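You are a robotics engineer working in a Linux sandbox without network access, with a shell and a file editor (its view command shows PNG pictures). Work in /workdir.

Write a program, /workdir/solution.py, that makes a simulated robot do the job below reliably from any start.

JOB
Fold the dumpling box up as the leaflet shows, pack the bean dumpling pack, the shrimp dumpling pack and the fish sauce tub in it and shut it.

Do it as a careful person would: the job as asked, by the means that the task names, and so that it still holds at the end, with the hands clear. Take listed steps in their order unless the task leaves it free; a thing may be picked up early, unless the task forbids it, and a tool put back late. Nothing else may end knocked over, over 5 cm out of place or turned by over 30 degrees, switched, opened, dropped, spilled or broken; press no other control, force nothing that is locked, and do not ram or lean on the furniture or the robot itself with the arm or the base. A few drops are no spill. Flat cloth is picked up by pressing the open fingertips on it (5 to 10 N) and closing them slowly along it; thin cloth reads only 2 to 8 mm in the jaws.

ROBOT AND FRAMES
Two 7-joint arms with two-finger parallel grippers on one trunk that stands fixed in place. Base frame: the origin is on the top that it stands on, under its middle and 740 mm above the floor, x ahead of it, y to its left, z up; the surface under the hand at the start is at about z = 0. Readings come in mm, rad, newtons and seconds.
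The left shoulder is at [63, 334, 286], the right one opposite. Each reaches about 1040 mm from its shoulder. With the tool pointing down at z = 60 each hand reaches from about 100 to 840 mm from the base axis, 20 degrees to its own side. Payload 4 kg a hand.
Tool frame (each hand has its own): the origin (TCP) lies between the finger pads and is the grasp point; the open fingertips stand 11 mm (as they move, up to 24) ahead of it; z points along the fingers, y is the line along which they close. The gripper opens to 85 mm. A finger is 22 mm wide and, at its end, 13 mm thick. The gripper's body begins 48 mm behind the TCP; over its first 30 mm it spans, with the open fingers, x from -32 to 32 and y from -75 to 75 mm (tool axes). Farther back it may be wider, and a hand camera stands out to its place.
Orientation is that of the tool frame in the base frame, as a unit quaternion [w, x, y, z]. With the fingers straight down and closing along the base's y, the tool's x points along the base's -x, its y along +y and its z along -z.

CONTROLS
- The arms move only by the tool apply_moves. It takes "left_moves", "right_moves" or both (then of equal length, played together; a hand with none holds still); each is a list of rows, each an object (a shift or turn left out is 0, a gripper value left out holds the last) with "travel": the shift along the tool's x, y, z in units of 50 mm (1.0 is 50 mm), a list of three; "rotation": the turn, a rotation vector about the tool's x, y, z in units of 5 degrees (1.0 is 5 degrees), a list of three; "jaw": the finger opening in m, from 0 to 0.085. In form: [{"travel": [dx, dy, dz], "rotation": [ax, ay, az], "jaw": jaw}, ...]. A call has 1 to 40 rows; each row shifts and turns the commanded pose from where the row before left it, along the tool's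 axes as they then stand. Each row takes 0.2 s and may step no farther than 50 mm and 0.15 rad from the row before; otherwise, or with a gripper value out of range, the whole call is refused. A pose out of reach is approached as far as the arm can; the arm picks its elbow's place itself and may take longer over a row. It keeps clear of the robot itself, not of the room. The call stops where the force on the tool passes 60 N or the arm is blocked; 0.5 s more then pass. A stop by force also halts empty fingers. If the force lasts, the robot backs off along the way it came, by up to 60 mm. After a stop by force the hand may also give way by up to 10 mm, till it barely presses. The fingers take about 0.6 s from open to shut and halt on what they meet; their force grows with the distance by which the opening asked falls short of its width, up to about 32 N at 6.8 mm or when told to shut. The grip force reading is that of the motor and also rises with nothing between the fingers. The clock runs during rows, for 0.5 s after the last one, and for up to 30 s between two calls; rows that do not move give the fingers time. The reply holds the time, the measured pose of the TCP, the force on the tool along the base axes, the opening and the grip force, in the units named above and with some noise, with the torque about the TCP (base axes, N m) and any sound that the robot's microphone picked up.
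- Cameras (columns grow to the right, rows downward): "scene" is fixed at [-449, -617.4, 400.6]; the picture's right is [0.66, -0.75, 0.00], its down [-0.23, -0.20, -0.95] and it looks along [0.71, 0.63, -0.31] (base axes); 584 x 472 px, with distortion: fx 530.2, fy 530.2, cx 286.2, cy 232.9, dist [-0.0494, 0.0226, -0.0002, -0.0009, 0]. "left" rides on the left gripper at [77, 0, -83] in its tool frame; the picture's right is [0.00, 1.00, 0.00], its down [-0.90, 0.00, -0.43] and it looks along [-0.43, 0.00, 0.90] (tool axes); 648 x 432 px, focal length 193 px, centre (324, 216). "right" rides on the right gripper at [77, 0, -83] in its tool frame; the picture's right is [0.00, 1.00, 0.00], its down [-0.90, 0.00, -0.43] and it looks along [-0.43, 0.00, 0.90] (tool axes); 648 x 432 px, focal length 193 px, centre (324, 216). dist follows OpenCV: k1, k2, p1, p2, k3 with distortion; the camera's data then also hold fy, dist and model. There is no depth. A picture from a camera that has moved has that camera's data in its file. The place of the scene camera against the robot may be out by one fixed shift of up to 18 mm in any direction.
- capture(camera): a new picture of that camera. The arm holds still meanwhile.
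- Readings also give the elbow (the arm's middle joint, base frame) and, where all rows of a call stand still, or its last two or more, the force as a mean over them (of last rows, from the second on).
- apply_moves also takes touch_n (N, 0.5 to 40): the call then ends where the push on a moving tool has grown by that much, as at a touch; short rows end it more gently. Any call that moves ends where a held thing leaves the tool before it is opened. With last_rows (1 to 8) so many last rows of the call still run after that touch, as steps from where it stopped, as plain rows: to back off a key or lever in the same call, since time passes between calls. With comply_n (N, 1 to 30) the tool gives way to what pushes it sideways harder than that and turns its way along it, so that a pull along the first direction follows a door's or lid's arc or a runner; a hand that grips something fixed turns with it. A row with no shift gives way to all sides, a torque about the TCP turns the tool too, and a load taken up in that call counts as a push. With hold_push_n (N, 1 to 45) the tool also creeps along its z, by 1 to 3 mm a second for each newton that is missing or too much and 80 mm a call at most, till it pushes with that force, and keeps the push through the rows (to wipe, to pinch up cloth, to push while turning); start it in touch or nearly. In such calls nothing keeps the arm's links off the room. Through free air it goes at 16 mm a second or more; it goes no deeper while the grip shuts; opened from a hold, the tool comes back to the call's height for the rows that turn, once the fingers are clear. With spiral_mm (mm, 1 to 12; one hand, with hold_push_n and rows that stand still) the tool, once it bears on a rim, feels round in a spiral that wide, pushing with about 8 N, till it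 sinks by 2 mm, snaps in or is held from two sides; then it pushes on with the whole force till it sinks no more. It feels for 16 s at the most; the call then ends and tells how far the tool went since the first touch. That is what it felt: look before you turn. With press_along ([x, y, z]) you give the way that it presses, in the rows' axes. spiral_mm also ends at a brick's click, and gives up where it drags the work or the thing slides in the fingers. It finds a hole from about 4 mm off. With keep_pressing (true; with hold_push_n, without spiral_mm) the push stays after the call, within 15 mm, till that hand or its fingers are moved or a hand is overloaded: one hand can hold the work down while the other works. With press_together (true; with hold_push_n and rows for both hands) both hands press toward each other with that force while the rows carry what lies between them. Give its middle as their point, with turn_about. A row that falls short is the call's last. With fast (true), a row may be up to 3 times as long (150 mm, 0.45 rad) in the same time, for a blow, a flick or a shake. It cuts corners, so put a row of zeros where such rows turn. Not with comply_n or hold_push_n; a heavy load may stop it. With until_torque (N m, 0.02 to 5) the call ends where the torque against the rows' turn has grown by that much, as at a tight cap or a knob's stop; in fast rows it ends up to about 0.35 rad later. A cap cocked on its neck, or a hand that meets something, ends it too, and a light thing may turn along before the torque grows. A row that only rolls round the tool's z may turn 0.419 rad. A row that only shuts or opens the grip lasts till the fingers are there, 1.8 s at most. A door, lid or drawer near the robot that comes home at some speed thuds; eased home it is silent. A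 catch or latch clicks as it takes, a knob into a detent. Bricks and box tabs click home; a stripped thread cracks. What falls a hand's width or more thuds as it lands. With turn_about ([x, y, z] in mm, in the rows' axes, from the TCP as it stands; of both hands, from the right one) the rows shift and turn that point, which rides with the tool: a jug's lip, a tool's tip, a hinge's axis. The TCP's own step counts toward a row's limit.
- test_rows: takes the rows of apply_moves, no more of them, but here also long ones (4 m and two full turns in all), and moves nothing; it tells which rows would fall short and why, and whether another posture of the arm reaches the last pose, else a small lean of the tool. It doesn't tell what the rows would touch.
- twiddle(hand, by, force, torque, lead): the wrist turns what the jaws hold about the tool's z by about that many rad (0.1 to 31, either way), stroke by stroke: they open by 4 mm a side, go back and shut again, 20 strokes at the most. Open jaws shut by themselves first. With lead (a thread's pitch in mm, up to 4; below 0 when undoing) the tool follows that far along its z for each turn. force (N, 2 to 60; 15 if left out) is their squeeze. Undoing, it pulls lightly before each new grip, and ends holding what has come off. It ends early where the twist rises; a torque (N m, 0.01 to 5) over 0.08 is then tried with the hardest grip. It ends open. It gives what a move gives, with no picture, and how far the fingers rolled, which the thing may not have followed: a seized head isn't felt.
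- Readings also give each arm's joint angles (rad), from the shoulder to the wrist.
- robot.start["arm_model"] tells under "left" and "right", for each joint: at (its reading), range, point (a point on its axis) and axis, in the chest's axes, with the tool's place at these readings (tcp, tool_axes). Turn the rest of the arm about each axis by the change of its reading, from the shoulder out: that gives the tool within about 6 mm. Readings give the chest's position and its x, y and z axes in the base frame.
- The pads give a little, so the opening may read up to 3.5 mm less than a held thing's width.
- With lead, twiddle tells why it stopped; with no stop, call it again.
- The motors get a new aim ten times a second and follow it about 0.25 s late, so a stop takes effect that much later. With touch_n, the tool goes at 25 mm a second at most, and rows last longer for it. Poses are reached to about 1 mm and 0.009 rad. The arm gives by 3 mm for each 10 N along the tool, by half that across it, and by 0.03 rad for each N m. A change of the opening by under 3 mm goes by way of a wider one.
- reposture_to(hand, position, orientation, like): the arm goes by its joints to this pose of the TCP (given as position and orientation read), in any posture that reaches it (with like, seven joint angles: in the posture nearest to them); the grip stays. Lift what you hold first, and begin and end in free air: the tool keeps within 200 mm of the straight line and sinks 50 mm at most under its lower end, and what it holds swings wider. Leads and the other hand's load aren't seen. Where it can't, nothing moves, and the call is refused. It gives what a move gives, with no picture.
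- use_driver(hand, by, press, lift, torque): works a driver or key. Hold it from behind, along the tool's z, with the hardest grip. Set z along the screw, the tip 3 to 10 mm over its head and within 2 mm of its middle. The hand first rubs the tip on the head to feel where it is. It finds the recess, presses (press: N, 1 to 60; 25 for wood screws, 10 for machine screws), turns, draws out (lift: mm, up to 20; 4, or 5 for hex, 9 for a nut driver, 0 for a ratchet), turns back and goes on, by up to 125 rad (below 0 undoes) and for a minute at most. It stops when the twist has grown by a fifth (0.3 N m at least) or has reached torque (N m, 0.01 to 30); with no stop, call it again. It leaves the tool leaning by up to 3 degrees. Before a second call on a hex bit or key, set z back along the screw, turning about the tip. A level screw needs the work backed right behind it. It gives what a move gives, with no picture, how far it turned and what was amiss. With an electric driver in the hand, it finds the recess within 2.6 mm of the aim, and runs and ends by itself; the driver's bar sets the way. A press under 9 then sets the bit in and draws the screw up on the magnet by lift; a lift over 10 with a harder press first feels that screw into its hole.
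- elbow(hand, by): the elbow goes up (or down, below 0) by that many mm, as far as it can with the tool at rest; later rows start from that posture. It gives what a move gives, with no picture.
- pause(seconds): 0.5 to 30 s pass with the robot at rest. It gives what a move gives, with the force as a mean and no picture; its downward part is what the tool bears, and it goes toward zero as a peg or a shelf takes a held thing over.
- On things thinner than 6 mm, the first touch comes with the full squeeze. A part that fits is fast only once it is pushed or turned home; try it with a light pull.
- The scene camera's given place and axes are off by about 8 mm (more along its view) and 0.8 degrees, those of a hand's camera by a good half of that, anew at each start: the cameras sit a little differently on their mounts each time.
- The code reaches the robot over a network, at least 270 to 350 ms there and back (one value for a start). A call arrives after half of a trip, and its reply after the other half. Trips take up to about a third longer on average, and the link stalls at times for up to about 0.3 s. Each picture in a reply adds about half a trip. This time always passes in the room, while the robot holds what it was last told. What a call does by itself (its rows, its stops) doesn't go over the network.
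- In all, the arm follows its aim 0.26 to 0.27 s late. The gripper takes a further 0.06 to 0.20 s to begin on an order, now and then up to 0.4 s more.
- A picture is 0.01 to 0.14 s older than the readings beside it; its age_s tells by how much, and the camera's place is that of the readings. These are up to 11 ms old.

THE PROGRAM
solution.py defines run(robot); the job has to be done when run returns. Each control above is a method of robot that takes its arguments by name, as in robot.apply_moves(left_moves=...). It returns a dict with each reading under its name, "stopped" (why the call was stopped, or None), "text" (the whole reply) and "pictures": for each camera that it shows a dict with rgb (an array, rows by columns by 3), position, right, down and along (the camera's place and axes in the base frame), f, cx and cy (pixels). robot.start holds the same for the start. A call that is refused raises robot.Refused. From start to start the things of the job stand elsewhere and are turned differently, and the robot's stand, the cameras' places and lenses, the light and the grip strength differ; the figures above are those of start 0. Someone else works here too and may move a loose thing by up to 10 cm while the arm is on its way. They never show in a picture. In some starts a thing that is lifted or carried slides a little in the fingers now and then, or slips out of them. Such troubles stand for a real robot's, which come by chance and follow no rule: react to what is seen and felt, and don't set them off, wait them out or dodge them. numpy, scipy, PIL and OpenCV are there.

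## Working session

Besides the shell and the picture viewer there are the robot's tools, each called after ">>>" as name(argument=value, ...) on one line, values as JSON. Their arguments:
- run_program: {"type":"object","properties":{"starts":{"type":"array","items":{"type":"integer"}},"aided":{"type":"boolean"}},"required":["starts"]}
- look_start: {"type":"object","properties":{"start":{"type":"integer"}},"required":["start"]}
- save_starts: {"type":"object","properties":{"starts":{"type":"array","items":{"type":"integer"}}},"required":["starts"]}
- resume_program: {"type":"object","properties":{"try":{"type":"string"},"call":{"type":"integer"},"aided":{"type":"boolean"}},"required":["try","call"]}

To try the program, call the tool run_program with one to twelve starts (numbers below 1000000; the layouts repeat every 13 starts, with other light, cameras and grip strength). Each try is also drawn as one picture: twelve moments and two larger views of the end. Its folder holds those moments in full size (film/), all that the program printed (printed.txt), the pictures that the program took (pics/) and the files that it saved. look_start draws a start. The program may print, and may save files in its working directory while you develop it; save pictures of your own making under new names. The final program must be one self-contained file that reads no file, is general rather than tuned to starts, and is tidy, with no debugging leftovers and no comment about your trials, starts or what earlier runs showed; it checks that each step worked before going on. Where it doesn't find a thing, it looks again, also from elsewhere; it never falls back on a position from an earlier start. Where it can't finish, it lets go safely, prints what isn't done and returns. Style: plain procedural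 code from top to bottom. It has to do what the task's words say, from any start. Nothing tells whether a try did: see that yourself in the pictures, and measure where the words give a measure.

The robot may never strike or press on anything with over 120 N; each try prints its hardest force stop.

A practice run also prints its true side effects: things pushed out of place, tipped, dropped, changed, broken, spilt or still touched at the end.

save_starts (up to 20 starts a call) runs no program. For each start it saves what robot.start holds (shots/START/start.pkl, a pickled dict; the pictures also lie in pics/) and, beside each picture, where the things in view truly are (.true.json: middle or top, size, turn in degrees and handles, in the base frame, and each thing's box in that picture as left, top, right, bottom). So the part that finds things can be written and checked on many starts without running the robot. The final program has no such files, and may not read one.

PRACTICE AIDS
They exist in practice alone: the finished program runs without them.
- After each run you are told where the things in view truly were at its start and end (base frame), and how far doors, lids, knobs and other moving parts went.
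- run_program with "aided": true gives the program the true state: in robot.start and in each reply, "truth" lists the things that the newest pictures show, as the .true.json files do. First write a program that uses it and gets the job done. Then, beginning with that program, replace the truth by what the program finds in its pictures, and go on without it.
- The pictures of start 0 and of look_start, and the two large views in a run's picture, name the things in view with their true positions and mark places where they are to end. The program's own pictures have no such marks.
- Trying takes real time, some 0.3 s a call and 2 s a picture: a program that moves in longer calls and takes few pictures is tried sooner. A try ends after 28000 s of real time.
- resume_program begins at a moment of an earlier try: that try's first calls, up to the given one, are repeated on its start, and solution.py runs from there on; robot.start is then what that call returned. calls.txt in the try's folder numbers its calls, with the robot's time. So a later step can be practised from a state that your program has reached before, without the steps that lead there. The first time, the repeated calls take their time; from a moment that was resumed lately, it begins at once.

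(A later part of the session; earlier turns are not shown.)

```bash
cd /workdir; cat src/c_vision.py
```

```text
# ---------------------------------------------------------------- shapes

def rectangle(u0, u1, v0, v1):
    return [(u0, v0), (u1, v0), (u1, v1), (u0, v1)]


def blank_panels():
    """The flat blank: for each panel its parent, a point on its crease, the way outward from it and its outline."""
    panels = {'floor': (None, (0, 0), (1, 0), rectangle(-53.5, 53.5, -85.5, 85.5)),
              'front wall': ('floor', (-53.5, 0), (-1, 0), rectangle(-121.5, -53.5, -83.3, 83.3)),
              'back wall': ('floor', (53.5, 0), (1, 0), rectangle(53.5, 121.5, -83.3, 83.3)),
              'lid': ('back wall', (121.5, 0), (1, 0), rectangle(121.5, 226, -77.5, 77.5)),
              'tuck flap': ('lid', (226, 0), (1, 0), [(226, -72.5), (271, -72.5), (283, -67), (288, -55),
                                                      (288, 55), (283, 67), (271, 72.5), (226, 72.5)])}
    ear = [(55, 83.3), (119.5, 83.3), (118.5, 104), (103, 131.5), (55, 131.5)]
    wing = [(123.5, 77.5), (131, 98), (146, 119), (167, 137.5), (199.5, 137.5), (221.5, 77.5)]
    inner = [(-51, 156), (51, 156), (48, 225.5), (-48, 225.5)]
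    for side, s in SIGN.items():
        for name, parent, crease, outline in (('front ear', 'front wall', 83.3, np.multiply(ear, [-1, 1])),
                                              ('back ear', 'back wall', 83.3, ear), ('wing', 'lid', 77.5, wing),
                                              ('wall', 'floor', 85.5, rectangle(-53.5, 53.5, 85.5, 156)),
                                              ('inner wall', side + ' wall', 156, inner)):
            panels[f'{side} {name}'] = (parent, (0, s * crease), (0, s), np.multiply(outline, [1, s]))
    return panels


def box_faces(folds):
    """The panels in space, in the box's frame, with the given ones folded up."""
    frames, faces = {None: (np.eye(3), vec(0, 0, 1.5))}, []
    for name, (parent, crease, out, outline) in blank_panels().items():
        axes, origin = frames[parent]
        bend = rotation(*(folds.get(name, 0) * vec(out[1], -out[0], 0)))
        crease = vec(*crease, 0)
        axes, origin = frames[name] = axes @ bend, origin + axes @ (crease - bend @ crease)
        faces.append(np.c_[outline, np.zeros(len(outline))] @ axes.T + origin)
    return faces


def pack_faces(length, width, z):
    outline = rectangle(-length / 2, length / 2, -width / 2, width / 2)
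    top, foot = (np.c_[outline, [z - below] * 4] for below in (2, ITEM_HEIGHT - 2))
    return [top] + [np.array([top[i], top[i - 1], foot[i - 1], foot[i]]) for i in range(4)]


def placed(points, place):
    return np.c_[points[:, :2] @ turn(place[2]).T + place[:2], points[:, 2]]


# ---------------------------------------------------------------- pictures

def make_view(picture, hand):
    """Sorts a picture's pixels by colour, with the grey of the table and the wall as white point."""
    rgb = cv2.GaussianBlur(picture['rgb'].astype(np.float32), (0, 0), 0.7) + 6
    red, green, blue = np.log(rgb).transpose(2, 0, 1)
    warm, leafy = red - blue, green - (red + blue) / 2
    bright = rgb.min(2) > np.percentile(rgb.min(2), 45)
    grey = bright & (warm <= np.percentile(warm[bright], 70))
    warm, leafy = warm - np.median(warm[grey]), leafy - np.median(leafy[grey])
    light = rgb.mean(2) / np.median(rgb.mean(2)[grey])
    lit = light > 0.22
    yellow, scarlet = lit & (warm > 0.8) & (leafy > 0.25), lit & (warm > 0.7) & (leafy < -0.3)
    pack = binary_fill_holes(binary_closing((light > 0.08) & (leafy > 0.2) | yellow | scarlet, np.ones((3, 3))))
    card = (light > 0.17) & (warm > 0.24) & (warm < 1.1) & (abs(leafy) < 0.16)
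    return {'origin': np.array(picture['position'], float), 'f': picture['f'], 'centre': vec(picture['cx'], picture['cy']),
            'axes': np.array([picture['right'], picture['down'], picture['along']], float),
            'mount': MOUNT if hand == 'left' else np.zeros(6), 'light': light, 'card': card, 'pack': pack,
            'plain': (light > 0.42) & ~card & ~pack, 'bean dumpling pack': yellow, 'shrimp dumpling pack': scarlet}


def project(view, points, mount=None):
    mount = view['mount'] if mount is None else mount
    ray = ((points - view['origin']) @ view['axes'].T - mount[:3]) @ rotation(*mount[3:])
    return view['centre'] + view['f'] * ray[..., :2] / np.maximum(ray[..., 2:], 5)


def sample(image, pixels):
    return map_coordinates(image.astype(np.float32), [pixels[..., 1], pixels[..., 0]], order=1)


def from_above(view, image, xs, ys, z):
    """The image as it lies on the level plane at height z, with x along the rows' index and y along the columns'."""
    return sample(image, project(view, np.stack(np.broadcast_arrays(xs[:, None], ys, z), -1)))


def silhouette(view, faces, place, scale=1):
    canvas = np.zeros(np.array(view['card'].shape) // scale, np.uint8)
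    pixels = (project(view, placed(np.vstack(faces), place)) + 0.5) / scale - 0.5
    for corners in np.split(np.round(8 * pixels).astype(np.int32), np.cumsum([len(face) for face in faces])[:-1]):
        cv2.fillConvexPoly(canvas, corners, 1, shift=3)
    return canvas


def search(view, faces, colour, guess, reach, step):
    """Tries a grid of places and gives the one whose silhouette best covers that colour."""
    votes = view[colour].astype(np.float32) - view['plain']
    votes = cv2.resize(votes, None, fx=0.25, fy=0.25, interpolation=cv2.INTER_AREA)
    grid = np.meshgrid(*(np.arange(-r, r + 1, s) for r, s in zip(reach, step)))
    places = np.stack(grid, -1).reshape(-1, 3) + guess
    return max(places, key=lambda place: cv2.sumElems(votes * silhouette(view, faces, place, 4))[0])


def outline_points(view, faces, place):
    """Points on the faces' edges that lie on the silhouette, where the picture's colours are clear."""
    points = np.vstack([np.linspace(a, b, 2 + int(np.linalg.norm(b - a) / 4))
                        for face in faces for a, b in zip(face, np.roll(face, 1, 0))])
    pixels = project(view, placed(points, place))
    shape = cv2.morphologyEx(silhouette(view, faces, place), cv2.MORPH_CLOSE, np.ones((5, 5)))
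    clear = cv2.erode((view['light'] > 0.3).astype(np.uint8) | view['pack'], np.ones((5, 5)), borderValue=0)
    return points[(sample(cv2.distanceTransform(shape, cv2.DIST_L2, 3), pixels) < 1.6) & (sample(clear, pixels) > 0.5)]


def fit(views, faces, colour, place, calibrate=False):
    """Lays the outline on that colour's edge. Gives the place and the share of the outline that was found."""
    masks = [cv2.morphologyEx(view[colour].astype(np.uint8), cv2.MORPH_CLOSE, np.ones((3, 3))) for view in views]
    gaps = [cv2.distanceTransform(1 - mask, cv2.DIST_L2, 5) - cv2.distanceTransform(mask, cv2.DIST_L2, 5) + mask - 0.5
            for mask in masks]
    guess = np.r_[place, 0, MOUNT[:6 * calibrate]]
    for slack in (4, 1.5, 0.7):
        points = [outline_points(view, faces, guess[:3]) for view in views]
        if sum(map(len, points)) < 20:
            return guess[:3], 0

        def misses(p):
            mount = p[4:] if calibrate else None
            return np.concatenate([sample(gap, project(view, placed(on, p), mount)) - p[3]
                                   for view, gap, on in zip(views, gaps, points)])

        def costs(p):
            return np.r_[slack * np.arctan(misses(p) / slack), 6 * p[3], p[4:7] / 3, p[7:] * 3]

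        guess = least_squares(costs, guess, jac=lambda p: slopes(costs, p), max_nfev=25).x
    if calibrate:
        MOUNT[:] = guess[4:]
    return guess[:3], np.mean(abs(misses(guess)) < 1.5)


def slopes(function, at_values):
    steps = 0.1 * np.eye(len(at_values))
    return np.transpose([(function(at_values + step) - function(at_values - step)) / 0.2 for step in steps])


def spot_box(view, guess, reach=(112, 112, 30)):
    """The box's place as folded so far, or None. It is searched for more widely where it isn't at the guess."""
    faces = box_faces(FOLDS)
    place, share = fit([view], faces, 'card', guess)
    if share < 0.75:
        wide = search(view, faces, 'card', guess, reach, (16, 16, 10))
        place, share = max((place, share), fit([view], faces, 'card', wide), key=lambda found: found[1])
    return place if share > 0.5 else None


def panel_angle(view, name, angles):
    """The angle of that panel with which the box's silhouette fits the picture best."""
    votes = view['card'].astype(np.float32) - view['plain']
    scores = [np.sum(votes * silhouette(view, box_faces({**FOLDS, name: angle}), BOX)) for angle in angles]
    trace('angle', name, angles[np.argmax(scores)], np.array(scores) - max(scores))  #DEV
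    return angles[np.argmax(scores)]


def spot_pack(view, name, xs, ys, z):
    """A pack is told by the colour of the band across its middle."""
    band, wrapper = (from_above(view, mask, xs, ys, z) > 0.5 for mask in (view[name], view['pack'] & ~view[name]))
    band = cv2.morphologyEx(band.astype(np.uint8), cv2.MORPH_CLOSE, np.ones((7, 7)))
    found = []
    for contour in cv2.findContours(band, cv2.RETR_EXTERNAL, cv2.CHAIN_APPROX_NONE)[0]:
        (j, i), (across, along), angle = cv2.minAreaRect(contour)
        if 400 < cv2.contourArea(contour) * PITCH ** 2 < 2600 and cv2.blur(wrapper * 1.0, (35, 35))[int(i), int(j)] > 0.1:
            guess = vec(xs[0] + PITCH * i, ys[0] + PITCH * j, 90 * (along > across) - angle)
            found.append(fit([view], pack_faces(*ITEMS[name], z), 'pack', guess))
    place, share = max(found, key=lambda result: result[1], default=(None, 0))
    trace(name, place, share)  #DEV
    return place if share > 0.4 else None


def spot_tub(view, xs, ys, z):
    """The tub's lid is a bright, lettered disc with a darker ring all round it."""
    light, radius = from_above(view, view['light'], xs, ys, z), ITEMS['fish sauce tub'][0] / 2

    def circle(r):
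        shifts = [np.float32([[1, 0, -r * sin(angle) / PITCH], [0, 1, -r * cos(angle) / PITCH]]) for angle in range(0, 360, 20)]
        return np.array([cv2.warpAffine(light, shift, light.shape[::-1]) for shift in shifts])

    rim, ring = circle(radius - 3), circle(radius + 3)
    brightness = np.maximum(np.median(rim, 0), 0.01)
    letters = cv2.blur(light, (11, 11)) / brightness
    drops = np.sort(np.minimum((rim - ring) / brightness, 0.3), 0)
    score = drops[1:].mean(0) * (drops[2] > 0.02) * (np.sort(rim, 0)[2] > 0.75 * brightness)
    score *= (brightness > 0.75) * (letters > 0.5) * (letters < 0.93)
    i, j = np.unravel_index(np.argmax(score), score.shape)
    trace('tub', xs[i], ys[j], score[i, j], brightness[i, j], letters[i, j], drops[2, i, j])  #DEV
    if score[i, j] < 0.13:
        return None
    peak = np.argwhere(score > 0.85 * score[i, j])
    i, j = peak[np.linalg.norm(peak - [i, j], axis=1) < 4].mean(0)
    return vec(xs[0] + PITCH * i, ys[0] + PITCH * j, 0)


def spot_item(view, name, middle, reach, z=ITEM_HEIGHT):
    """The place of an item whose top is at height z and within that reach of the middle, or None."""
    xs, ys = (np.arange(value - reach - 40, value + reach + 40, PITCH) for value in middle[:2])
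    return spot_tub(view, xs, ys, z) if 'tub' in name else spot_pack(view, name, xs, ys, z)
```

```bash
cd /workdir; cat src/d_fold.py src/y_run.py src/z_dev.py
```

```text
# ---------------------------------------------------------------- getting ready

def get_ready():
    """Brings both hands up into their working posture."""
    for hand, y in (('right', -160), ('left', 150)):
        AIM[hand] = measured(hand)
        go(hand, np.r_[300, min(AIM[hand][1], y), 310, AIM[hand][3:]], jaw=85)
    take_posture('right', vec(270, -330, 320, -180, 0, 0))
    take_posture('left', vec(280, 150, 280, 180, 0, 0))


def find_blank():
    """Looks at the blank from three sides, which also tells how the camera sits on its mount."""
    faces = box_faces(FOLDS)
    for height in (230, 270):
        views = []
        for x, y, spin in ((250, 190, 180), (230, 130, 90), (290, 200, 0)):
            go('left', vec(x, y, height, spin, 0, 0))
            views.append(look())
        guess = search(views[0], faces, 'card', vec(150, 190, 0), (144, 144, 60), (16, 16, 10))
        BOX[:], share = fit(views, faces, 'card', fit(views[:1], faces, 'card', guess)[0], calibrate=True)
        trace('blank', BOX, share, MOUNT)  #DEV
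        if share > 0.6:
            return
        MOUNT[:] = 0
    raise RuntimeError('the blank was not found')


def feel_wall():
    go('left', vec(350, 190, 210, 0, -25, 0), jaw=0)
    require(not shift('left', x=200, step=10, touch_n=3), 'no wall was found behind the table')
    pose = measured('left')
    STATE['wall'] = (pose[:3] + axes(pose) @ [-11, 0, TIP])[0]
    trace('wall', STATE['wall'])  #DEV
    go('left', vec(330, 190, 230, 0, -10, 0), jaw=85)


def find_box(pose):
    """Updates the box's place from that pose of the left hand, or from nearby, and gives the view."""
    for offset in ((0, 0, 0), (0, 20, 30), (-20, -20, 50)):
        go('left', moved(pose, *offset), jaw=85)
        view = look()
        place = spot_box(view, BOX)
        trace('box', place)  #DEV
        if place is not None:
            BOX[:] = place
            return view
    raise RuntimeError('the box was lost from sight')


def look_at_blank():
    return find_box(vec(STATE['wall'] - 190, 360, 240, 270, 0, 0))


def look_at_box():
    return find_box(vec(STATE['wall'] - 135, BOX[1] + 60, 240, 270, 0, 0))


def drag_blank():
    """Slides the blank square to the wall: first away from the leaflet, then till it nearly touches the wall."""
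    goal = vec(STATE['wall'] - 152, 275)
    for attempt in range(7):
        look_at_blank()
        miss = goal - at(150, 0, 0)[:2]
        if abs(miss[0]) < 5 + attempt and abs(miss[1]) < 12 and abs(BOX[2]) < 2 + attempt:
            return
        go('left', vec(STATE['wall'] - 190, 480, 240, 270, 0, 0))
        go('right', [at(150, -20, AIM['right'][2], -180), at(150, 0, 100, -180)], jaw=85)
        press('right', at(150, 0, 13, -180), 14)
        end = np.r_[goal + np.clip(0.15 * miss, -3, 3), AIM['right'][2], -180 - np.clip(BOX[2], -8, 8), 0, 0]
        go('right', [np.r_[min(AIM['right'][0], end[0]), end[1:]], end], step=20)
        shift('right', z=30)
        go('right', vec(STATE['wall'] - 250, 140, 150, -180, 0, 0))
    raise RuntimeError('the blank could not be brought to the wall')


# ---------------------------------------------------------------- folding the tray

def lift_flap(hand, crease, out, length, spin, lean, last):
    """Folds a flat flap up to the last angle.

    The finger's side first carries the flap's edge up by friction, which leaves it a little open. Then the finger goes
    under it and sweeps it over.
    """
    inward = np.r_[-turn(BOX[2]) @ out, 0]
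    edge, table = 0, abs(12 * sin(lean))

    def on_arc(angle, push=0, rise=0, radius=length):
        u, v = crease + vec(*out) * (radius * cos(angle) + 11 + edge - push)
        return tip_at(u, v, table + radius * sin(angle) + rise, spin, -out[1] * lean, out[0] * lean)

    go(hand, on_arc(0, -7, 50), jaw=0)
    for _ in range(3):
        go(hand, on_arc(0, -7, 10))
        go(hand, on_arc(0, -7), step=5, rest=0)
        bear(hand, (0, 0, -1), 2.5, 0.5, 8)
        table += AIM[hand][2] - on_arc(0)[2]
        go(hand, on_arc(0), step=4, rest=0)
        bear(hand, inward, 7.5, 3.5)
        edge -= (measured(hand) - on_arc(0))[:3] @ inward
        go(hand, [on_arc(angle, 4.5) for angle in range(0, 31, 5)], step=6, rest=3)
        carried = -force(hand) @ inward > 3
        go(hand, on_arc(30, -15), step=10, rest=0)
        if carried:
            break
        edge = 0
    go(hand, [on_arc(0, -8, 1), on_arc(8, 3, -0.11 * length)], step=10, rest=0)
    go(hand, [on_arc(angle, 3, -0.135 * length) for angle in range(10, 65, 5)], step=6, rest=0)
    go(hand, [on_arc(angle, 0, 1, 0.75 * length) for angle in np.linspace(80, last, 9)], step=8)
    back = [on_arc(angle, 0, 4, 0.75 * length) for angle in np.linspace(last - 15, 90, 4)]
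    go(hand, back + [on_arc(90, -15, 40)], step=15, rest=0)


def crease_back_ear(side):
    """Lays a back ear right over, so that it stays upright, while the other hand holds the back wall down."""
    for _ in range(3):
        if side == 'right':
            go('right', at(70, -150, 90, -270, -15))
            go('left', at(110, 60, 100, 180, 20, 10), jaw=0)
            press('left', tip_at(92, 40, 6, 180, 20, 10), 20)
            lift_flap('right', (80, -83.3), (0, -1), 48, -270, -15, 180)
            shift('left', z=70)
        else:
            go('left', at(95, 150, 100, 270, 20))
            go('right', at(85, -35, 110, -270, 0, -8), jaw=0)
            press('right', tip_at(85, -30, 3, -270, 0, -8), 20)
            lift_flap('left', (76, 83.3), (0, 1), 48, 270, -20, 180)
            shift('right', z=90)
        shift('left', z=60, rest=0)
        go('right', at(40, -150, 150, -225))
        FOLDS[side + ' back ear'] = 90
        look_at_blank()
        if panel_angle(look(side), side + ' back ear', range(0, 91, 15)) > 50:
            return
    raise RuntimeError(f'the {side} back ear would not stay up')


def raise_back_wall():
    """Turns the back wall up by its right ear and sets it against the wall, where the left hand holds the box down."""
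    for _ in range(3):
        go('right', [at(90, -70, 120, -180, 15), at(106, -80, 76, -180, 24)], jaw=30)
        go('right', at(91, -82.5, 33, -180, 27))
        grip('right', 0)
        if gap('right') > 1:
            break
        go('right', backed(AIM['right'], 100), jaw=30)
        look_at_blank()
    require(gap('right') > 1, 'the right back ear could not be gripped')
    go('left', vec(STATE['wall'] - 160, 500, 240, 270, 0, 0))
    start, way = BOX.copy(), []
    for angle in np.linspace(5, 90, 18):
        x = min(STATE['wall'] - 64 + angle / 10 - 235 * cos(angle), start[0] + 4 * angle)
        BOX[:] = x, np.interp(angle, [5, 50], [start[1], 305]), np.interp(angle, [0, 40], [start[2], 0])
        u, z = turn(angle) @ [37.5, 32] + [53.5, 1 + angle / 60]
        way.append(at(u, -82.5, z, -180, 27 - angle))
    go('right', way, step=10)
    FOLDS['back wall'] = 90
    look_at_box()
    go('left', [at(-70, 110, 200, 360, 0, 15), tip_at(-10, 30, 90, 360, -5, 26)], jaw=0)
    press('left', tip_at(-10, 12, 7, 360, -5, 26), 6)
    grip('right', 25)
    go('right', [at(5, -88, 100, -180, -50), at(-90, -130, 150, -180, -15)], step=25)
    floor = backed(AIM['left'], -TIP)[2] - 2.5
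    go('left', [tip_at(-10, 12, floor, 360, -7, 13), tip_at(10, 12, floor, 360, -7, 13)], step=8)
    BOX[0] = STATE['wall'] - 54


def front_wall_pose(hand, u=-54.5, v=55, z=52, lean=8):
    return at(u, SIGN[hand] * v, z, SIGN[hand] * 270, -1.5, SIGN[hand] * lean)


def raise_front_wall():
    """Folds the front wall past upright. By it the right hand takes the box to where both arms reach it well."""
    bear('left', (0, 0, -1), 18, 3)
    go('right', at(-140, -62, 130, 0, 0, -15))
    lift_flap('right', (-53.5, -62), (-1, 0), 68, 0, 22, 124)
    go('right', [at(-120, -110, 150, 0, 0, -10), at(-120, -110, 150, -270, 0, -10), front_wall_pose('right', -70, 88, 125, 20)], jaw=60)
    go('right', front_wall_pose('right', -70, 62, 57, 20))
    go('right', front_wall_pose('right', -54.5, 62, 58, 20), jaw=0, step=4, rest=4)
    require(gap('right') > 1, 'the front wall did not come up')
    bear('left', (0, 0, -1), 3, -4)
    leftward = 345 + 1.1 * (500 - STATE['wall']) - BOX[1]
    move({hand: moved(AIM[hand], y=leftward) for hand in SIGN}, step=12)
    BOX[1] += leftward
    bear('right', (1, 0, 0), 7, 3, 16)
    go('left', backed(AIM['left'], 130))
    FOLDS['front wall'] = 90
    look_at_box()


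def turn_front_ear(hand):
    """Sweeps a front ear right round with the open jaws and pinches it to the front wall; it then stays turned in."""
    go(hand, front_wall_pose(hand, -105, 115, 120), jaw=40)
    go(hand, front_wall_pose(hand, -105, 115))
    go(hand, [front_wall_pose(hand, u, v) for u, v in ((-85, 115), (-65, 110), (-54.5, 97), (-54.5, 57))], step=12)
    grip(hand, 0)
    require(gap(hand) > 3.5, f'the {hand} front ear did not turn in')
    go(hand, front_wall_pose(hand, -50.5, 57))
    FOLDS[hand + ' front ear'] = 100


def hold_front_wall(hand):
    go(hand, [at(-100, SIGN[hand] * 160, 130, spin) for spin in (AIM[hand][3], SIGN[hand] * 270)]
       + [front_wall_pose(hand, v=65, z=120)], jaw=30)
    go(hand, front_wall_pose(hand))
    grip(hand, 0)
    require(gap(hand) > 1, 'the front wall could not be gripped')
    go(hand, front_wall_pose(hand, -50.5))


def let_go(hand):
    shift(hand, x=-3.5, rest=0)
    grip(hand, 40)
    go(hand, backed(AIM[hand], 75))


def raise_side_wall(hand):
    """The other hand tips the box, so that a finger gets under the side strip and can sweep it upright."""
    s, holder, spin = SIGN[hand], OTHER[hand], FORWARD[hand]
    level = AIM[holder]

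    def tipped(angle):
        v, z = turn(angle) @ [85.5 + s * (level[1] - BOX[1]), level[2]]
        return vec(level[0] - 3, BOX[1] + s * (v - 85.5), z, level[3], level[4], level[5] - s * angle)

    def under(angle, back=0):
        lean, radius = np.interp(angle, [50, 88], [26, 18]), np.interp(angle, [40, 88], [100, 122])
        u = np.interp(angle, [45, 88], [-39.5, -35.5]) - 11 * cos(lean) - back
        return tip_at(u, s * (99.5 + radius * cos(angle)), radius * sin(angle) - 20.5 - 11 * sin(lean),
                      spin, -lean, np.interp(angle, [40, 75], [8 * (s > 0), 0]))

    go(hand, [at(-100, s * 160, 130, AIM[hand][3]), at(-100, s * 160, 130, spin)], jaw=0)
    go(holder, [tipped(0), tipped(5), tipped(10)], step=8, rest=1)
    go(hand, [under(35, 35), under(19, 25)])
    go(hand, under(19), step=10, rest=1)
    move({hand: [under(25), under(31)], holder: [tipped(5), tipped(0)]}, step=8, rest=1)
    go(holder, level, rest=1)
    go(hand, [under(angle) for angle in range(40, 89, 8)], step=14, rest=1)


def roll_inner_wall(hand):
    """Rolls the strip over the ears and down inside, and presses on its top till the tabs click into the floor."""
    s, spin = SIGN[hand], FORWARD[hand]

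    def astride(inner_pad, z, jaw):
        return tip_at(3, s * (inner_pad + jaw / 2), z, spin, -18, jaw=jaw)

    go(hand, [astride(85, 108, 0), astride(65, 97, 0), astride(45, 78, 0)], step=10, rest=1)
    for pad, z, jaw in ((39, 76, 35), (37, 76, 72), (39, 56, 70), (45, 44, 46), (57, 30, 34), (68, 26, 20), (80, 26, 4)):
        go(hand, astride(pad, z, jaw), jaw=jaw, step=6)
    rolled = gap(hand) > 5
    go(hand, astride(80, 8, 4), step=4, rest=1)
    clicks = STATE['reply']['text'].count('click')
    grip(hand, 30)
    shift(hand, z=90)
    if not rolled:
        return False
    go(hand, tip_at(0, s * 83, 90, spin, -12), jaw=0, rest=4)
    for u, z in ((0, 76), (0, 71), (0, 69), (0, 67), (0, 65), (0, 63)):
        if clicks < 2:
            go(hand, tip_at(u, s * 83, z, spin, -12), step=4)
            clicks += STATE['reply']['text'].count('click')
    go(hand, tip_at(-10, s * 83, 110, spin, -12), rest=0)
    trace('clicks', clicks)  #DEV
    return clicks >= 2


def fold_side(hand):
    raise_side_wall(hand)
    require(roll_inner_wall(hand), f'the {hand} side wall did not lock')
    FOLDS.update({hand + ' wall': 90, hand + ' inner wall': 180, hand + ' front ear': 90})


def fold_front_ears():
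    turn_front_ear('left')
    let_go('right')
    turn_front_ear('right')
    let_go('right')


def fold_sides():
    fold_side('right')
    hold_front_wall('right')
    let_go('left')
    look_at_box()
    fold_side('left')
    let_go('right')
    look_at_box()


def survey_test():
    for p in (vec(190, -130, 240, 0, 0, 0), vec(170, -90, 240, 90, 0, 0)):
        go('left', p, jaw=85); look()
    go('left', vec(280, 150, 260, 180, 0, 0))


def run(robot):
    STATE.update(robot=robot, reply=robot.start)
    steps = [(get_ready,), (find_blank,), (feel_wall,), (survey_test,), (drag_blank,), (crease_back_ear, 'right'), (crease_back_ear, 'left'), (raise_back_wall,), (raise_front_wall,), (fold_front_ears,), (fold_sides,)]
    try:
        for step, *arguments in steps:
            mark(step.__name__)  #DEV
            step(*arguments)
    except (RuntimeError, robot.Refused) as fault:
        print('Not done:', step.__name__, fault)
    mark('end')  #DEV


import pickle, inspect, os
np.set_printoptions(precision=1, suppress=True, linewidth=200)
DEV = {'n': 0, 'truth': {}, 'jaw': {'left': 85, 'right': 85}}
def log(*a): open('log.txt', 'a').write(' '.join(map(str, a)) + '\n')
def where(): return '/'.join(f.function for f in inspect.stack()[::-1] if f.filename == inspect.stack()[0].filename and f.function not in ('run', 'where', 'trace_call', 'call', 'move', 'go', 'shift', 'trace_picture', 'look', 'check_way', 'do_job', '<module>', '<listcomp>'))
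def true_state(r):
    T = {t['name'].replace('dumpling box ', ''): t for t in r.get('truth') or []}
    DEV['truth'].update(T); b = T.get('dumpling box')
    ab = lambda n: ''.join(w[0] for w in n.split())
    return ' '.join('%s=%.0f' % (ab(n), t['now']) for n, t in sorted(T.items()) if abs(t.get('now', 0)) > 1) + (' B%s y%.0f t%.0f' % (np.array(b['centre']), wrap(b['yaw'] + 90), b['tilt']) if b else '')
def note(r): return [l[:110] for l in r['text'].split('\n') if not l.startswith(('left_', 'right_', 'chest', 'clock', 'left joints', 'right joints', 'hardest', 'stops so'))] or ''
def trace_call(control):
    r = STATE['reply']; DEV['n'] += 1; out = []
    for h, p in DEV.pop('moving', {}).items():
        m = measured(h); out.append('| %s %s e%s F%s g%.1f' % (h[0], np.r_[turn(-BOX[2]) @ (m[:2] - BOX[:2]), m[2]], (m - p)[:3], force(h), gap(h)))
    log('#%d t%.0f' % (DEV['n'], r['clock']), where(), true_state(r), *out, note(r))
def trace_picture(r):
    DEV['n'] += 1; true_state(r)
    pickle.dump((r, dict(FOLDS), BOX.copy(), MOUNT.copy(), where()), open('p%03d.pkl' % DEV['n'], 'wb'))
    log('#%d PIC' % DEV['n'], where())
def check_way(ways, poses, jaw):
    DEV['moving'] = dict(zip(ways, poses[-1]))
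    for h, way in zip(ways, poses.transpose(1, 0, 2)):
        d = np.array([wrist_from_shoulder(h, p)[0] for p in way]); x = max(backed(p, 310)[0] for p in way); wall = STATE.get('wall', 450)
        if x > wall - 80 or d.min() < 262 or d.max() > 730: log('WRIST', where(), h, way[-1], 'x %.0f d %.0f..%.0f' % (x, d.min(), d.max()))
def trace(*a): log('  >>', *a)
def mark(name):
    keep = {k: v for k, v in STATE.items() if k not in ('robot', 'reply')}
    pickle.dump((keep, dict(AIM), BOX.copy(), dict(FOLDS), MOUNT.copy()), open('state_%03d.pkl' % DEV['n'], 'wb')); log('MARK', DEV['n'], name)
def restore(robot, path):
    keep, aim, box, folds, mount = pickle.loads(path)
    STATE.update(keep, robot=robot, reply=robot.start); AIM.update(aim); BOX[:] = box; FOLDS.update(folds); MOUNT[:] = mount
    if 'left_position' not in robot.start: call('pause', seconds=0.5)
```

```bash
cd /workdir; cat dev/st4.py; echo -------; cat dev/st5.py; echo ------; cat dev/st6.py | head -60
```

```text
def hand_cloud(j):
    a = 24 - 13 * (j / 85) ** 2.3
    P = [(x, y * (j / 2 + t), z) for x in (-11, 11) for y in (-1, 1) for t in (0, 13) for z in (a, a - 15, a - 30)]
    P += [(x, y * w, z) for x in (-20, 20) for y in (-1, 1) for w, z in ((j / 2 + 30, -25), (75, -50), (75, -80))]
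    P += [(x, y, z) for x in (60, 97) for y in (-20, 20) for z in (-68, -115)] + [(78, y, z) for y in (-46, 0, 46) for z in (-160, -195)]
    P += [(r * cos(t), r * sin(t), z) for r, z in ((34, -50), (40, -100), (45, -150), (45, -200), (50, -250), (55, -310)) for t in range(0, 360, 30)]
    return np.array(P)
def room_for(p, others, j=80):
    P = hand_cloud(j) @ axes(p).T + p[:3]
    gaps = [np.hypot(P[:, 0] - 60, P[:, 1] + 330) - np.interp(P[:, 2], [170, 230], [50, 70]),
            np.hypot(P[:, 0] + 10, P[:, 1]) - 50, np.maximum(np.hypot(np.maximum(P[:, 0] - 30, 0), P[:, 1]) - 40, P[:, 2] - 120),
            np.max([P[:, 1] - LEAF[1], (LEAF[0] + P[:, 2] * 0.577 - P[:, 0]) * 0.866, P[:, 2] - 265], axis=0)]
    for x, y, yaw, a, b in others:
        q = np.abs((P[:, :2] - [x, y]) @ turn2(yaw)) - [a / 2, b / 2]
        gaps.append(np.maximum(q.max(1), P[:, 2] - 18) + 10)
    return np.min(gaps)
def grasps(item, others):
    x, y, yaw, a, b = item; found = []
    for spin in (range(-75, 270, 15) if a == b else [(yaw + k + 80) % 360 - 80 for k in (0, 180)]):
        for lean in (8, 14, 20, 26, 32):
            p = at(0, 0, 3 + 11 * sin(lean), 0, -lean, 0, tip=24 - 13 * (b / 85) ** 2.3, box=A(x, y, spin))
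            w = p[:3] - 310 * axes(p)[:, 2] - [60, 330, 286]; az = np.degrees(np.arctan2(w[1], w[0]))
            if 5 < spin - az < 355 and 280 < np.linalg.norm(w) < 715:
                gap = room_for(p, others); found.append((min(gap, 30) - 0.6 * lean, gap, lean, p))
    return sorted(found, key=lambda f: -f[0])
LEAF = [297, -18]
SIZES = {'bean dumpling pack': (70, 54), 'shrimp dumpling pack': (70, 54), 'fish sauce tub': (44, 44)}
def park():
    go('right', [A(300, 150, 330, AIM['right'][3], 0, 0), A(300, -200, 330, -180, 0, 0), A(300, -560, 330, -180, 0, 0)])
def pack(name, level):
    h = 'left'
    go(h, [A(300, 160, 200, 180, 0, 0), A(190, -80, 200, 90, 0, 0)], jaw=80); snap(h)
    T = {n: (*t['centre'][:2], t['yaw'], *SIZES[n]) for n, t in things().items() if n in SIZES}
    item = T.pop(name); _, gap, lean, p = grasps(item, T.values())[0]; print(name, item, gap, lean, p)
    above = p - np.r_[110 * axes(p)[:, 2], 0, 0, 0]
    go(h, above); go(h, p, step=20); grip(h, item[4] - 5); show('grasp', h)
    go(h, [above, A(190, -80, 200, 100, 0, 0), A(300, 160, 200, 240, 0, 0)])
    lean = min(lean, 12)
    drop = lambda z: at(0, 0, z + 11 * sin(lean), 0, -lean, 0, tip=24 - 13 * (item[4] / 85) ** 2.3, box=A(BOX[0] + 2, BOX[1], 350))
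    go(h, [drop(150) - [50, 0, 0, 0, 0, 0], drop(110), drop(level + 22)], settle=2)
    go(h, drop(level), step=5, touch_n=3); show('down', h)
    grip(h, item[4] + 12); shift(h, z=110); snap(h, name[0]); print(things().get(name))
-------

def take(h):
    s = 1 if h == 'left' else -1
    P = lambda back: at(-53.5, s * 52, 45, 270 * s, 0, 32 if s > 0 else -10, tip=24 + back)
    go(h, P(80), jaw=40); go(h, P(0), settle=2); grip(h, 0); show('take', h)
def slide(off, *hs):
    d = WALL - 54 - off - BOX[0]; move({h: AIM[h] + [d, 0, 0, 0, 0, 0] for h in hs}, step=15); BOX[0] += d
def leave(h):
    grip(h, 30); go(h, AIM[h] - np.r_[80 * axes(AIM[h])[:, 2], 0, 0, 0])
def wing(h):
    s = 1 if h == 'left' else -1; spin = 360 if s > 0 else 0; other = HANDS[s > 0]
    def P(w, away=0, z=108):
        n = A(cos(w), s * sin(w), 0); lean = (np.interp(w, [60, 180], [-12, -25]), 25 if s > 0 else -17); R = axes(at(0, 0, 0, spin, *lean))
        q = A(np.interp(w, [0, 40], [68, 53.5]), s * 77.5, z) + 36 * A(-sin(w), s * cos(w), 0) + n * (1 + away + 11 * abs(R[:, 0] @ n) + 13 * abs(R[:, 1] @ n))
        return at(*q, spin, *lean, tip=24)
    slide(75, other)
    go(h, [at(-40, s * 190, 200, spin), P(0, 12, 170) + [0, s * 60, 0, 0, 0, 0], P(0, 12) + [0, s * 40, 0, 0, 0, 0]], jaw=0)
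    go(h, [P(0, 10)] + [P(w) for w in range(10, 91, 10)], step=10); show('half', h)
    if s > 0:
        go(h, [P(60, 4), P(35, 8)], step=20); show('rest'); go(h, [P(w) for w in range(40, 91, 10)], step=10); show('half again')
        S['r'] = S['robot'].pause(seconds=30); S['r'] = S['robot'].pause(seconds=30); show('waited', h)
        go(h, [P(60, 4), P(35, 8)], step=20); show('rest'); go(h, [P(w) for w in range(40, 91, 10)], step=10)
    slide(0, h, other); shift(other, x=3)
    go(h, [P(w) for w in range(100, 171, 10)] + [P(180, 0)], step=10, settle=3); show('flat', h, other)
    go(h, [P(w, 4) for w in (160, 140, 120, 100)] + [P(90, 30), P(90, 40, 160)], step=20); shift(other, x=-3); show('wing', h)
def on_lid(a, l, t=0, d=0, off=0, u=53.5):
    return A(u, 68) + l * A(-sin(a), cos(a)) + d * A(-sin(a + t), cos(a + t)) + off * A(cos(a + t), sin(a + t))
def corner(q, v, face, spin, lu, lv):
    p = at(q[0], v, q[1], spin, lu, lv, tip=24); R = axes(p); n = A(cos(face), 0, sin(face))
    p[:3] += (11 * np.sign(R[:, 0] @ n) * R[:, 0] + 13 * np.sign(R[:, 1] @ n) * R[:, 1]) * [1, 0, 1]
    return p
def tuck():
    h = 'right'
    def G(t, back=0, lean=None):
        q = on_lid(-7, 104.5, t, 34, u=62); R = Rot.from_rotvec([0, np.radians(7 - t if lean is None else lean), 0]).as_matrix() @ axes(A(0, 0, 0, -90, 0, -28))
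        return pose_of(at(q[0], -15, q[1])[:3] - (24 + back) * R[:, 2], R, -90)
    slide(85, 'left')
    go(h, [at(-20, -150, 260, -90, 0, -15), G(15, 60, -20)], jaw=60); go(h, G(15, 0, -20), settle=2); go(h, G(22), jaw=0, settle=4); show('tuck pinch', h)
    go(h, [G(t) for t in range(25, 66, 5)], step=10, settle=2); show('bent', h)
    go(h, [G(t) for t in (50, 40, 28)]); grip(h, 30); go(h, G(28, 55)); show('rest', h)
    P = lambda u, f, off=1: corner(on_lid(0, 104, f, 48, off, u), -20, f, 0, np.interp(f, [20, 98], [-12, -22]), -25)
    go(h, P(74, 20, 12) + [-10, -10, 45, 0, 0, 0], jaw=0); go(h, P(74, 20, 12))
    for u, f in ((70, 25), (62, 35), (50, 55), (50, 70), (58, 85), (70, 98)):
        go(h, P(u, f), step=8, settle=0)
        if f in (55, 85, 98): show('tuck %d %d' % (u, f), h)
    go(h, [P(74, 75, 5), P(74, 50, 15), P(74, 50, 15) + [-90, -40, 30, 0, 0, 0]], step=20); show('tucked', h)
def click(h, s):
    P = lambda z: at(0, s * 83, z, 360, -12, 0, tip=24)
    go(h, P(100), jaw=0); go(h, P(76), settle=0)
    for z in (71, 69, 67, 65, 63):
        go(h, P(z), step=3, settle=2); show('press %d' % z, h)
        if 'click' in S['r']['text']: break
    go(h, P(100))
def shut():
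    Lid = lambda a, off=1, l=82: corner(on_lid(a, l, off=off), 20, min(a, 85), 360, -12, 20)
    Stop = lambda u: corner(A(u, 32), 10, 170, -45, -38, -38)
    slide(75, 'left'); leave('left')
    go('right', [at(-130, -60, 130, -45, -20, -20), Stop(-75) + [0, 0, 20, 0, 0, 0], Stop(-57)], jaw=0)
    go('left', [at(0, 170, 220, 360), Lid(0, 30) + [0, 30, 60, 0, 0, 0], Lid(0, 30)], jaw=0); show('ready', 'left', 'right')
    L, R = [], []; x0 = BOX[0]
    for a in np.linspace(0, 48, 11):
        BOX[0] = np.interp(a, [10, 48], [x0, WALL - 56]); L.append(Lid(a)); R.append(Stop(-54.5))
    move({'left': L, 'right': R}, step=8, settle=2); show('lid', 'left', 'right')
    go('right', [Stop(-125), at(-150, -60, 130, -135, -25, -20), Horn(160, 38)]); show('aside')
    shut2()
def Horn(r, b): return corner(A(WALL - 1 - BOX[0] - r * cos(b), 68 + r * sin(b)), -30, 150, -270, -30, -20)
def shut2(r=101):
    Lid = lambda a, off=1, l=82: corner(on_lid(a, l, off=off, u=WALL - 1 - BOX[0]), 20, min(a, 85), 360, -12, 20)
    go('right', [Horn(140, 30), Horn(120, 22), Horn(r + 3, 14), Horn(r, 9)], step=8, settle=2); show('t2', 'left', 'right')
    for a in (54, 58, 62, 66): go('left', Lid(a), step=3, settle=2); show('in %d' % a, 'left', 'right')
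    shift('right', x=-60, y=-30, z=10); show('r off')
    go('left', [Lid(a) for a in (70, 76, 82, 88, 93)], step=6, settle=3); show('down', 'left')
    go('left', Lid(86), step=3, settle=3); show('a86')
    shift('left', z=60, step=10); show('up', 'left'); S['r'] = S['robot'].pause(seconds=20); show('later'); snap('scene', 's3'); snap('left', 's4')
def finish():
    click('left', -1); click('left', 1); true_box()
    go('left', at(-60, 170, 220, 360)); go('right', [A(300, -200, 330, -180, 0, 0), A(330, 150, 250, -270, 0, 0)])
    take('right'); wing('left'); slide(0, 'right'); go('left', at(-50, 170, 180, 270, 0, 25)); take('left'); leave('right')
    wing('right'); go('right', at(-60, -150, 230, -90)); tuck(); shut()
------

def err(tag):
    out = []
    for h in HANDS:
        m = measured(h); out.append('%s %s %s' % (h[0], m[:3] - AIM[h][:3], np.degrees(Rot.from_matrix(axes(m) @ axes(AIM[h]).T).as_rotvec()).round(2).tolist()))
    print(tag, 't%.0f' % S['r']['clock'], *out)
def views(tag):
    for i, p in enumerate((A(250, 190, 230, 180, 0, 0), A(230, 130, 230, 90, 0, 0), A(290, 200, 230, 0, 0, 0))):
        go('left', p, jaw=85, settle=2); snap('left', '%s%d' % (tag, i)); err('view')
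def survey():
    for h in HANDS:
        p = AIM[h].copy(); p[0] = 300; p[2] = 310
        p[1] = min(p[1], -160) if h == 'right' else min(p[1], 150)
        go(h, p)
    posture('right', A(270, -330, 310, -180, 0, 0)); posture('left', A(280, 150, 280, 180, 0, 0)); err('start')
    views('a')
    go('left', A(330, 330, 130, 360, -25, 15) * [1, 1, 1, 1, 1, 1] + [40, 60, 0, 0, 0, 0], jaw=0, settle=3); err('pre')
    r = shift('left', x=160, touch_n=3, step=10); p = measured('left'); R = axes(p)
    print('wall', max((p[:3] + R @ A(a, b, 24))[0] for a in (-11, 11) for b in (-13, 13)), force('left'), r['stopped'])
    shift('left', x=-60, settle=2); err('after')
    go('left', [A(300, 200, 220, 240, 0, 0), A(200, -60, 220, 180, 0, 0)], jaw=85, settle=2); snap('left', 'i0'); err('items')
    go('left', A(340, 400, 260, 180, 0, 0), settle=2); err('back')
    go('right', A(250, 100, 230, -180, 0, 0), settle=2); snap('right', 'r0'); err('right')
```

```bash
cd /workdir; cat dev/dry2.py; echo ------; cat dev/build.py; echo -----; cat dev/lg.sh dev/pv.py dev/ti.py; echo; sed -n 1,60p dev/plan.py
```

```text
"""dry run: python3 dev/dry2.py WALL "body" -> prints moves with small clearance"""
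import sys, glob, inspect
for f in sorted(glob.glob('/workdir/src/[a-y]_*.py')): exec(compile(open(f).read(), f.split('/')[-1], 'exec'))
np.set_printoptions(precision=0, suppress=True, linewidth=200)
WALL = STATE['wall'] = float(sys.argv[1]); LEAF = [297, 69] if WALL > 470 else [246, 4]; LIM = 10
src = open('/workdir/dev/dry.py').read()
exec(src[src.index('def boxes'):src.index('LEAF = [285')]); exec(src[src.index('sys.path.insert'):src.index('def move(')])
JAW = {'left': 85, 'right': 85}; SEEN = set()
def move(ways, jaw=None, step=40, rest=2, **kw):
    ways = {h: np.vstack([AIM[h], w]) for h, w in ways.items()}; worst = {}
    for h in ways:
        if jaw is not None: JAW[h] = jaw
    for i in range(len(next(iter(ways.values()))) - 1):
        for t in (0.33, 0.67, 1):
            for h, w in ways.items(): AIM[h] = w[i] + t * (w[i+1] - w[i])
            for k, v in check(AIM).items():
                if k == 'hands' or k[0] in [h[0] for h in ways]: worst[k] = min(worst.get(k, 1e9), v)
    bad = {k: round(v) for k, v in worst.items() if v < LIM and not k.endswith('tab')}
    if bad: print([f'{f.function}:{f.lineno}' for f in inspect.stack() if f.filename[1] == '_' and f.filename[0] > 'c'][::-1], bad)
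    return True
def take_posture(h, p): AIM[h] = p
def bear(h, d, n, first=0, most=8): shift(h, *vec(*d) * min(first, 3)); return n
def nop(*a, **k): pass
trace = mark = look = nop
def find_box(pose):
    go("left", pose, jaw=85)
    if NEXT: BOX[:] = NEXT.pop(0)
NEXT = []
def panel_angle(*a): return 90
def gap(h): return 7
def measured(h): return AIM[h]
def force(h): return -5 * np.ones(3) * [1, -SIGN[h] , 0]
STATE['reply'] = {'text': 'click click'}
AIM.update(left=vec(280, 150, 260, 180, 0, 0), right=vec(270, -330, 320, -180, 0, 0))
exec(sys.argv[2])
------
"""build.py [final] | [RUN_DIR MARK body]"""
import sys, glob, re, ast
parts = sorted(glob.glob('/workdir/src/[a-y]_*.py'))
s = ''.join(open(p).read() for p in parts)
if sys.argv[1:] == ['final']:
    s = ''.join(l for l in s.splitlines(True) if not l.rstrip().endswith('#DEV'))
else:
    s += open('/workdir/src/z_dev.py').read()
    if len(sys.argv) == 2: s += '\ndef run(robot):\n    STATE.update(robot=robot, reply=robot.start)\n    try:\n        %s\n    except RuntimeError as e: print("FAULT", e)\n    mark("end")\n' % sys.argv[1]
    if len(sys.argv) > 2:
        d = glob.glob('/workdir/runs/' + sys.argv[1] + '*')[0]; n = int(sys.argv[2])
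        s += '\ndef run(robot):\n    restore(robot, %r); DEV["n"] = %d\n    try:\n        %s\n    except RuntimeError as e: print("FAULT", e)\n    mark("end")\n' % (open('%s/state_%03d.pkl' % (d, n), 'rb').read(), n, sys.argv[3])
        print(d.split('/')[-1], [l for l in open(d + '/calls.txt') if l.split()[0] == str(n)])
ast.parse(s); open('/workdir/solution.py', 'w').write(s)
-----
#!/bin/bash
# dev/lg.sh RUN from to : log lines between call numbers, compact
awk -v a=$2 -v b=$3 '/^#/{n=substr($1,2)+0} n>=a && n<=b' /workdir/runs/$1*/log.txt | sed -E 's/\. /  /g; s/\.\]/]/g; s/ +/ /g; s/\[ /[/g; s/ \]/]/g; s/ t[0-9]+ [a-z_/]*\/([a-z_]+\/?[a-z_]*) / \1 /' | cut -c1-${4:-190}
import sys,pickle,glob,cv2,numpy as np
ims=[]
for a in sys.argv[1:]:
    d,n=a.split(':'); d=glob.glob('/workdir/runs/'+d+'*')[0]
    if n[0]=='f': im=cv2.imread(sorted(glob.glob(d+'/film/*'))[int(n[1:])])
    else: im=list(pickle.load(open('%s/p%03d.pkl'%(d,int(n)),'rb'))[0]['pictures'].values())[0]['rgb'][...,::-1].copy()
    ims.append(cv2.resize(im,(648,432)))
c=min(2,len(ims))
while len(ims)%c: ims.append(ims[0]*0)
cv2.imwrite('/workdir/tmp/a.png',np.vstack([np.hstack(ims[i:i+c]) for i in range(0,len(ims),c)]))
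exec(open('/workdir/dev/tv.py').read())
import pickle, glob, plan
TR=[]
def trace(*a): TR.append(a)
def pic(f):
    r,folds,box,mount,w=pickle.load(open(f,'rb')); h,p=list(r['pictures'].items())[0]
    FOLDS.clear(); FOLDS.update(folds); BOX[:]=box; MOUNT[:]=mount
    return p,make_view(p,h),r.get('truth'),w

import json, numpy as np, cv2, glob
def truth(s):
    T={}
    for f in glob.glob(f'/workdir/shots/{s}/pics/*.true.json'):
        for t in json.load(open(f))['things']: T[t['name']]=t
    return T
half=[(-121.5,0),(-121.5,107),(-110,131),(-55,131),(-53.5,86),(-53.5,225.5),(53.5,225.5),(53.5,86),(55,131),(110,131),(121.5,107),(121.5,78),(135,110),(165,138),(190,138),(226,80),(226,72),(288,72),(288,0)]
OUT=np.array(half+[(u,-v) for u,v in half[::-1]])
def draw(s,sc=0.42):
    T=truth(s); W,H=int(1100*sc),int(700*sc)
    im=np.full((H,W,3),255,np.uint8)
    P=lambda p:np.round(np.stack([(550-np.array(p)[...,1])*sc,(560-np.array(p)[...,0])*sc],-1)).astype(np.int32)
    for x in range(-100,600,100): cv2.line(im,tuple(P((x,600))),tuple(P((x,-600))),(225,225,225))
    for y in range(-500,600,100): cv2.line(im,tuple(P((-200,y))),tuple(P((600,y))),(225,225,225))
    for c,r in (((60,330),50),((60,-330),50),((-10,0),50)): cv2.circle(im,tuple(P(c)),int(r*sc),(90,90,90),-1)
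    def R(a): a=np.radians(a); return np.array([[np.cos(a),-np.sin(a)],[np.sin(a),np.cos(a)]])
    for n,t in T.items():
        if n=='dumpling box': cv2.polylines(im,[P(OUT@R(t['yaw']+90).T+t['centre'][:2])],True,(30,80,140),1)
        elif 'size' in t and 'centre' in t:
            a,b=t['size'][:2]; q=np.array([(a,b),(a,-b),(-a,-b),(-a,b)])/2
            cv2.polylines(im,[P(q@R(t['yaw']).T+t['centre'][:2])],True,(0,140,0) if 'pack' in n else (200,0,0),1)
    cv2.putText(im,str(s),(5,20),0,0.7,(0,0,255),2)
    return im
if __name__=='__main__':
    ims=[draw(s) for s in range(13)]+[draw(0)*0]*2
    cv2.imwrite('/workdir/tmp/a.png',np.vstack([np.hstack(ims[i:i+3]) for i in range(0,15,3)]))
```

```bash
cd /workdir; ls runs | tail -20
```

```text
034_start0
035_start0
036_start0
037_start0
038_start0
039_start0
040_start0
041_start11
041_start2
041_start3
042_start0
042_start11
042_start2
042_start4
043_start11
043_start2
044_start11
044_start2
045_start11
045_start2
```

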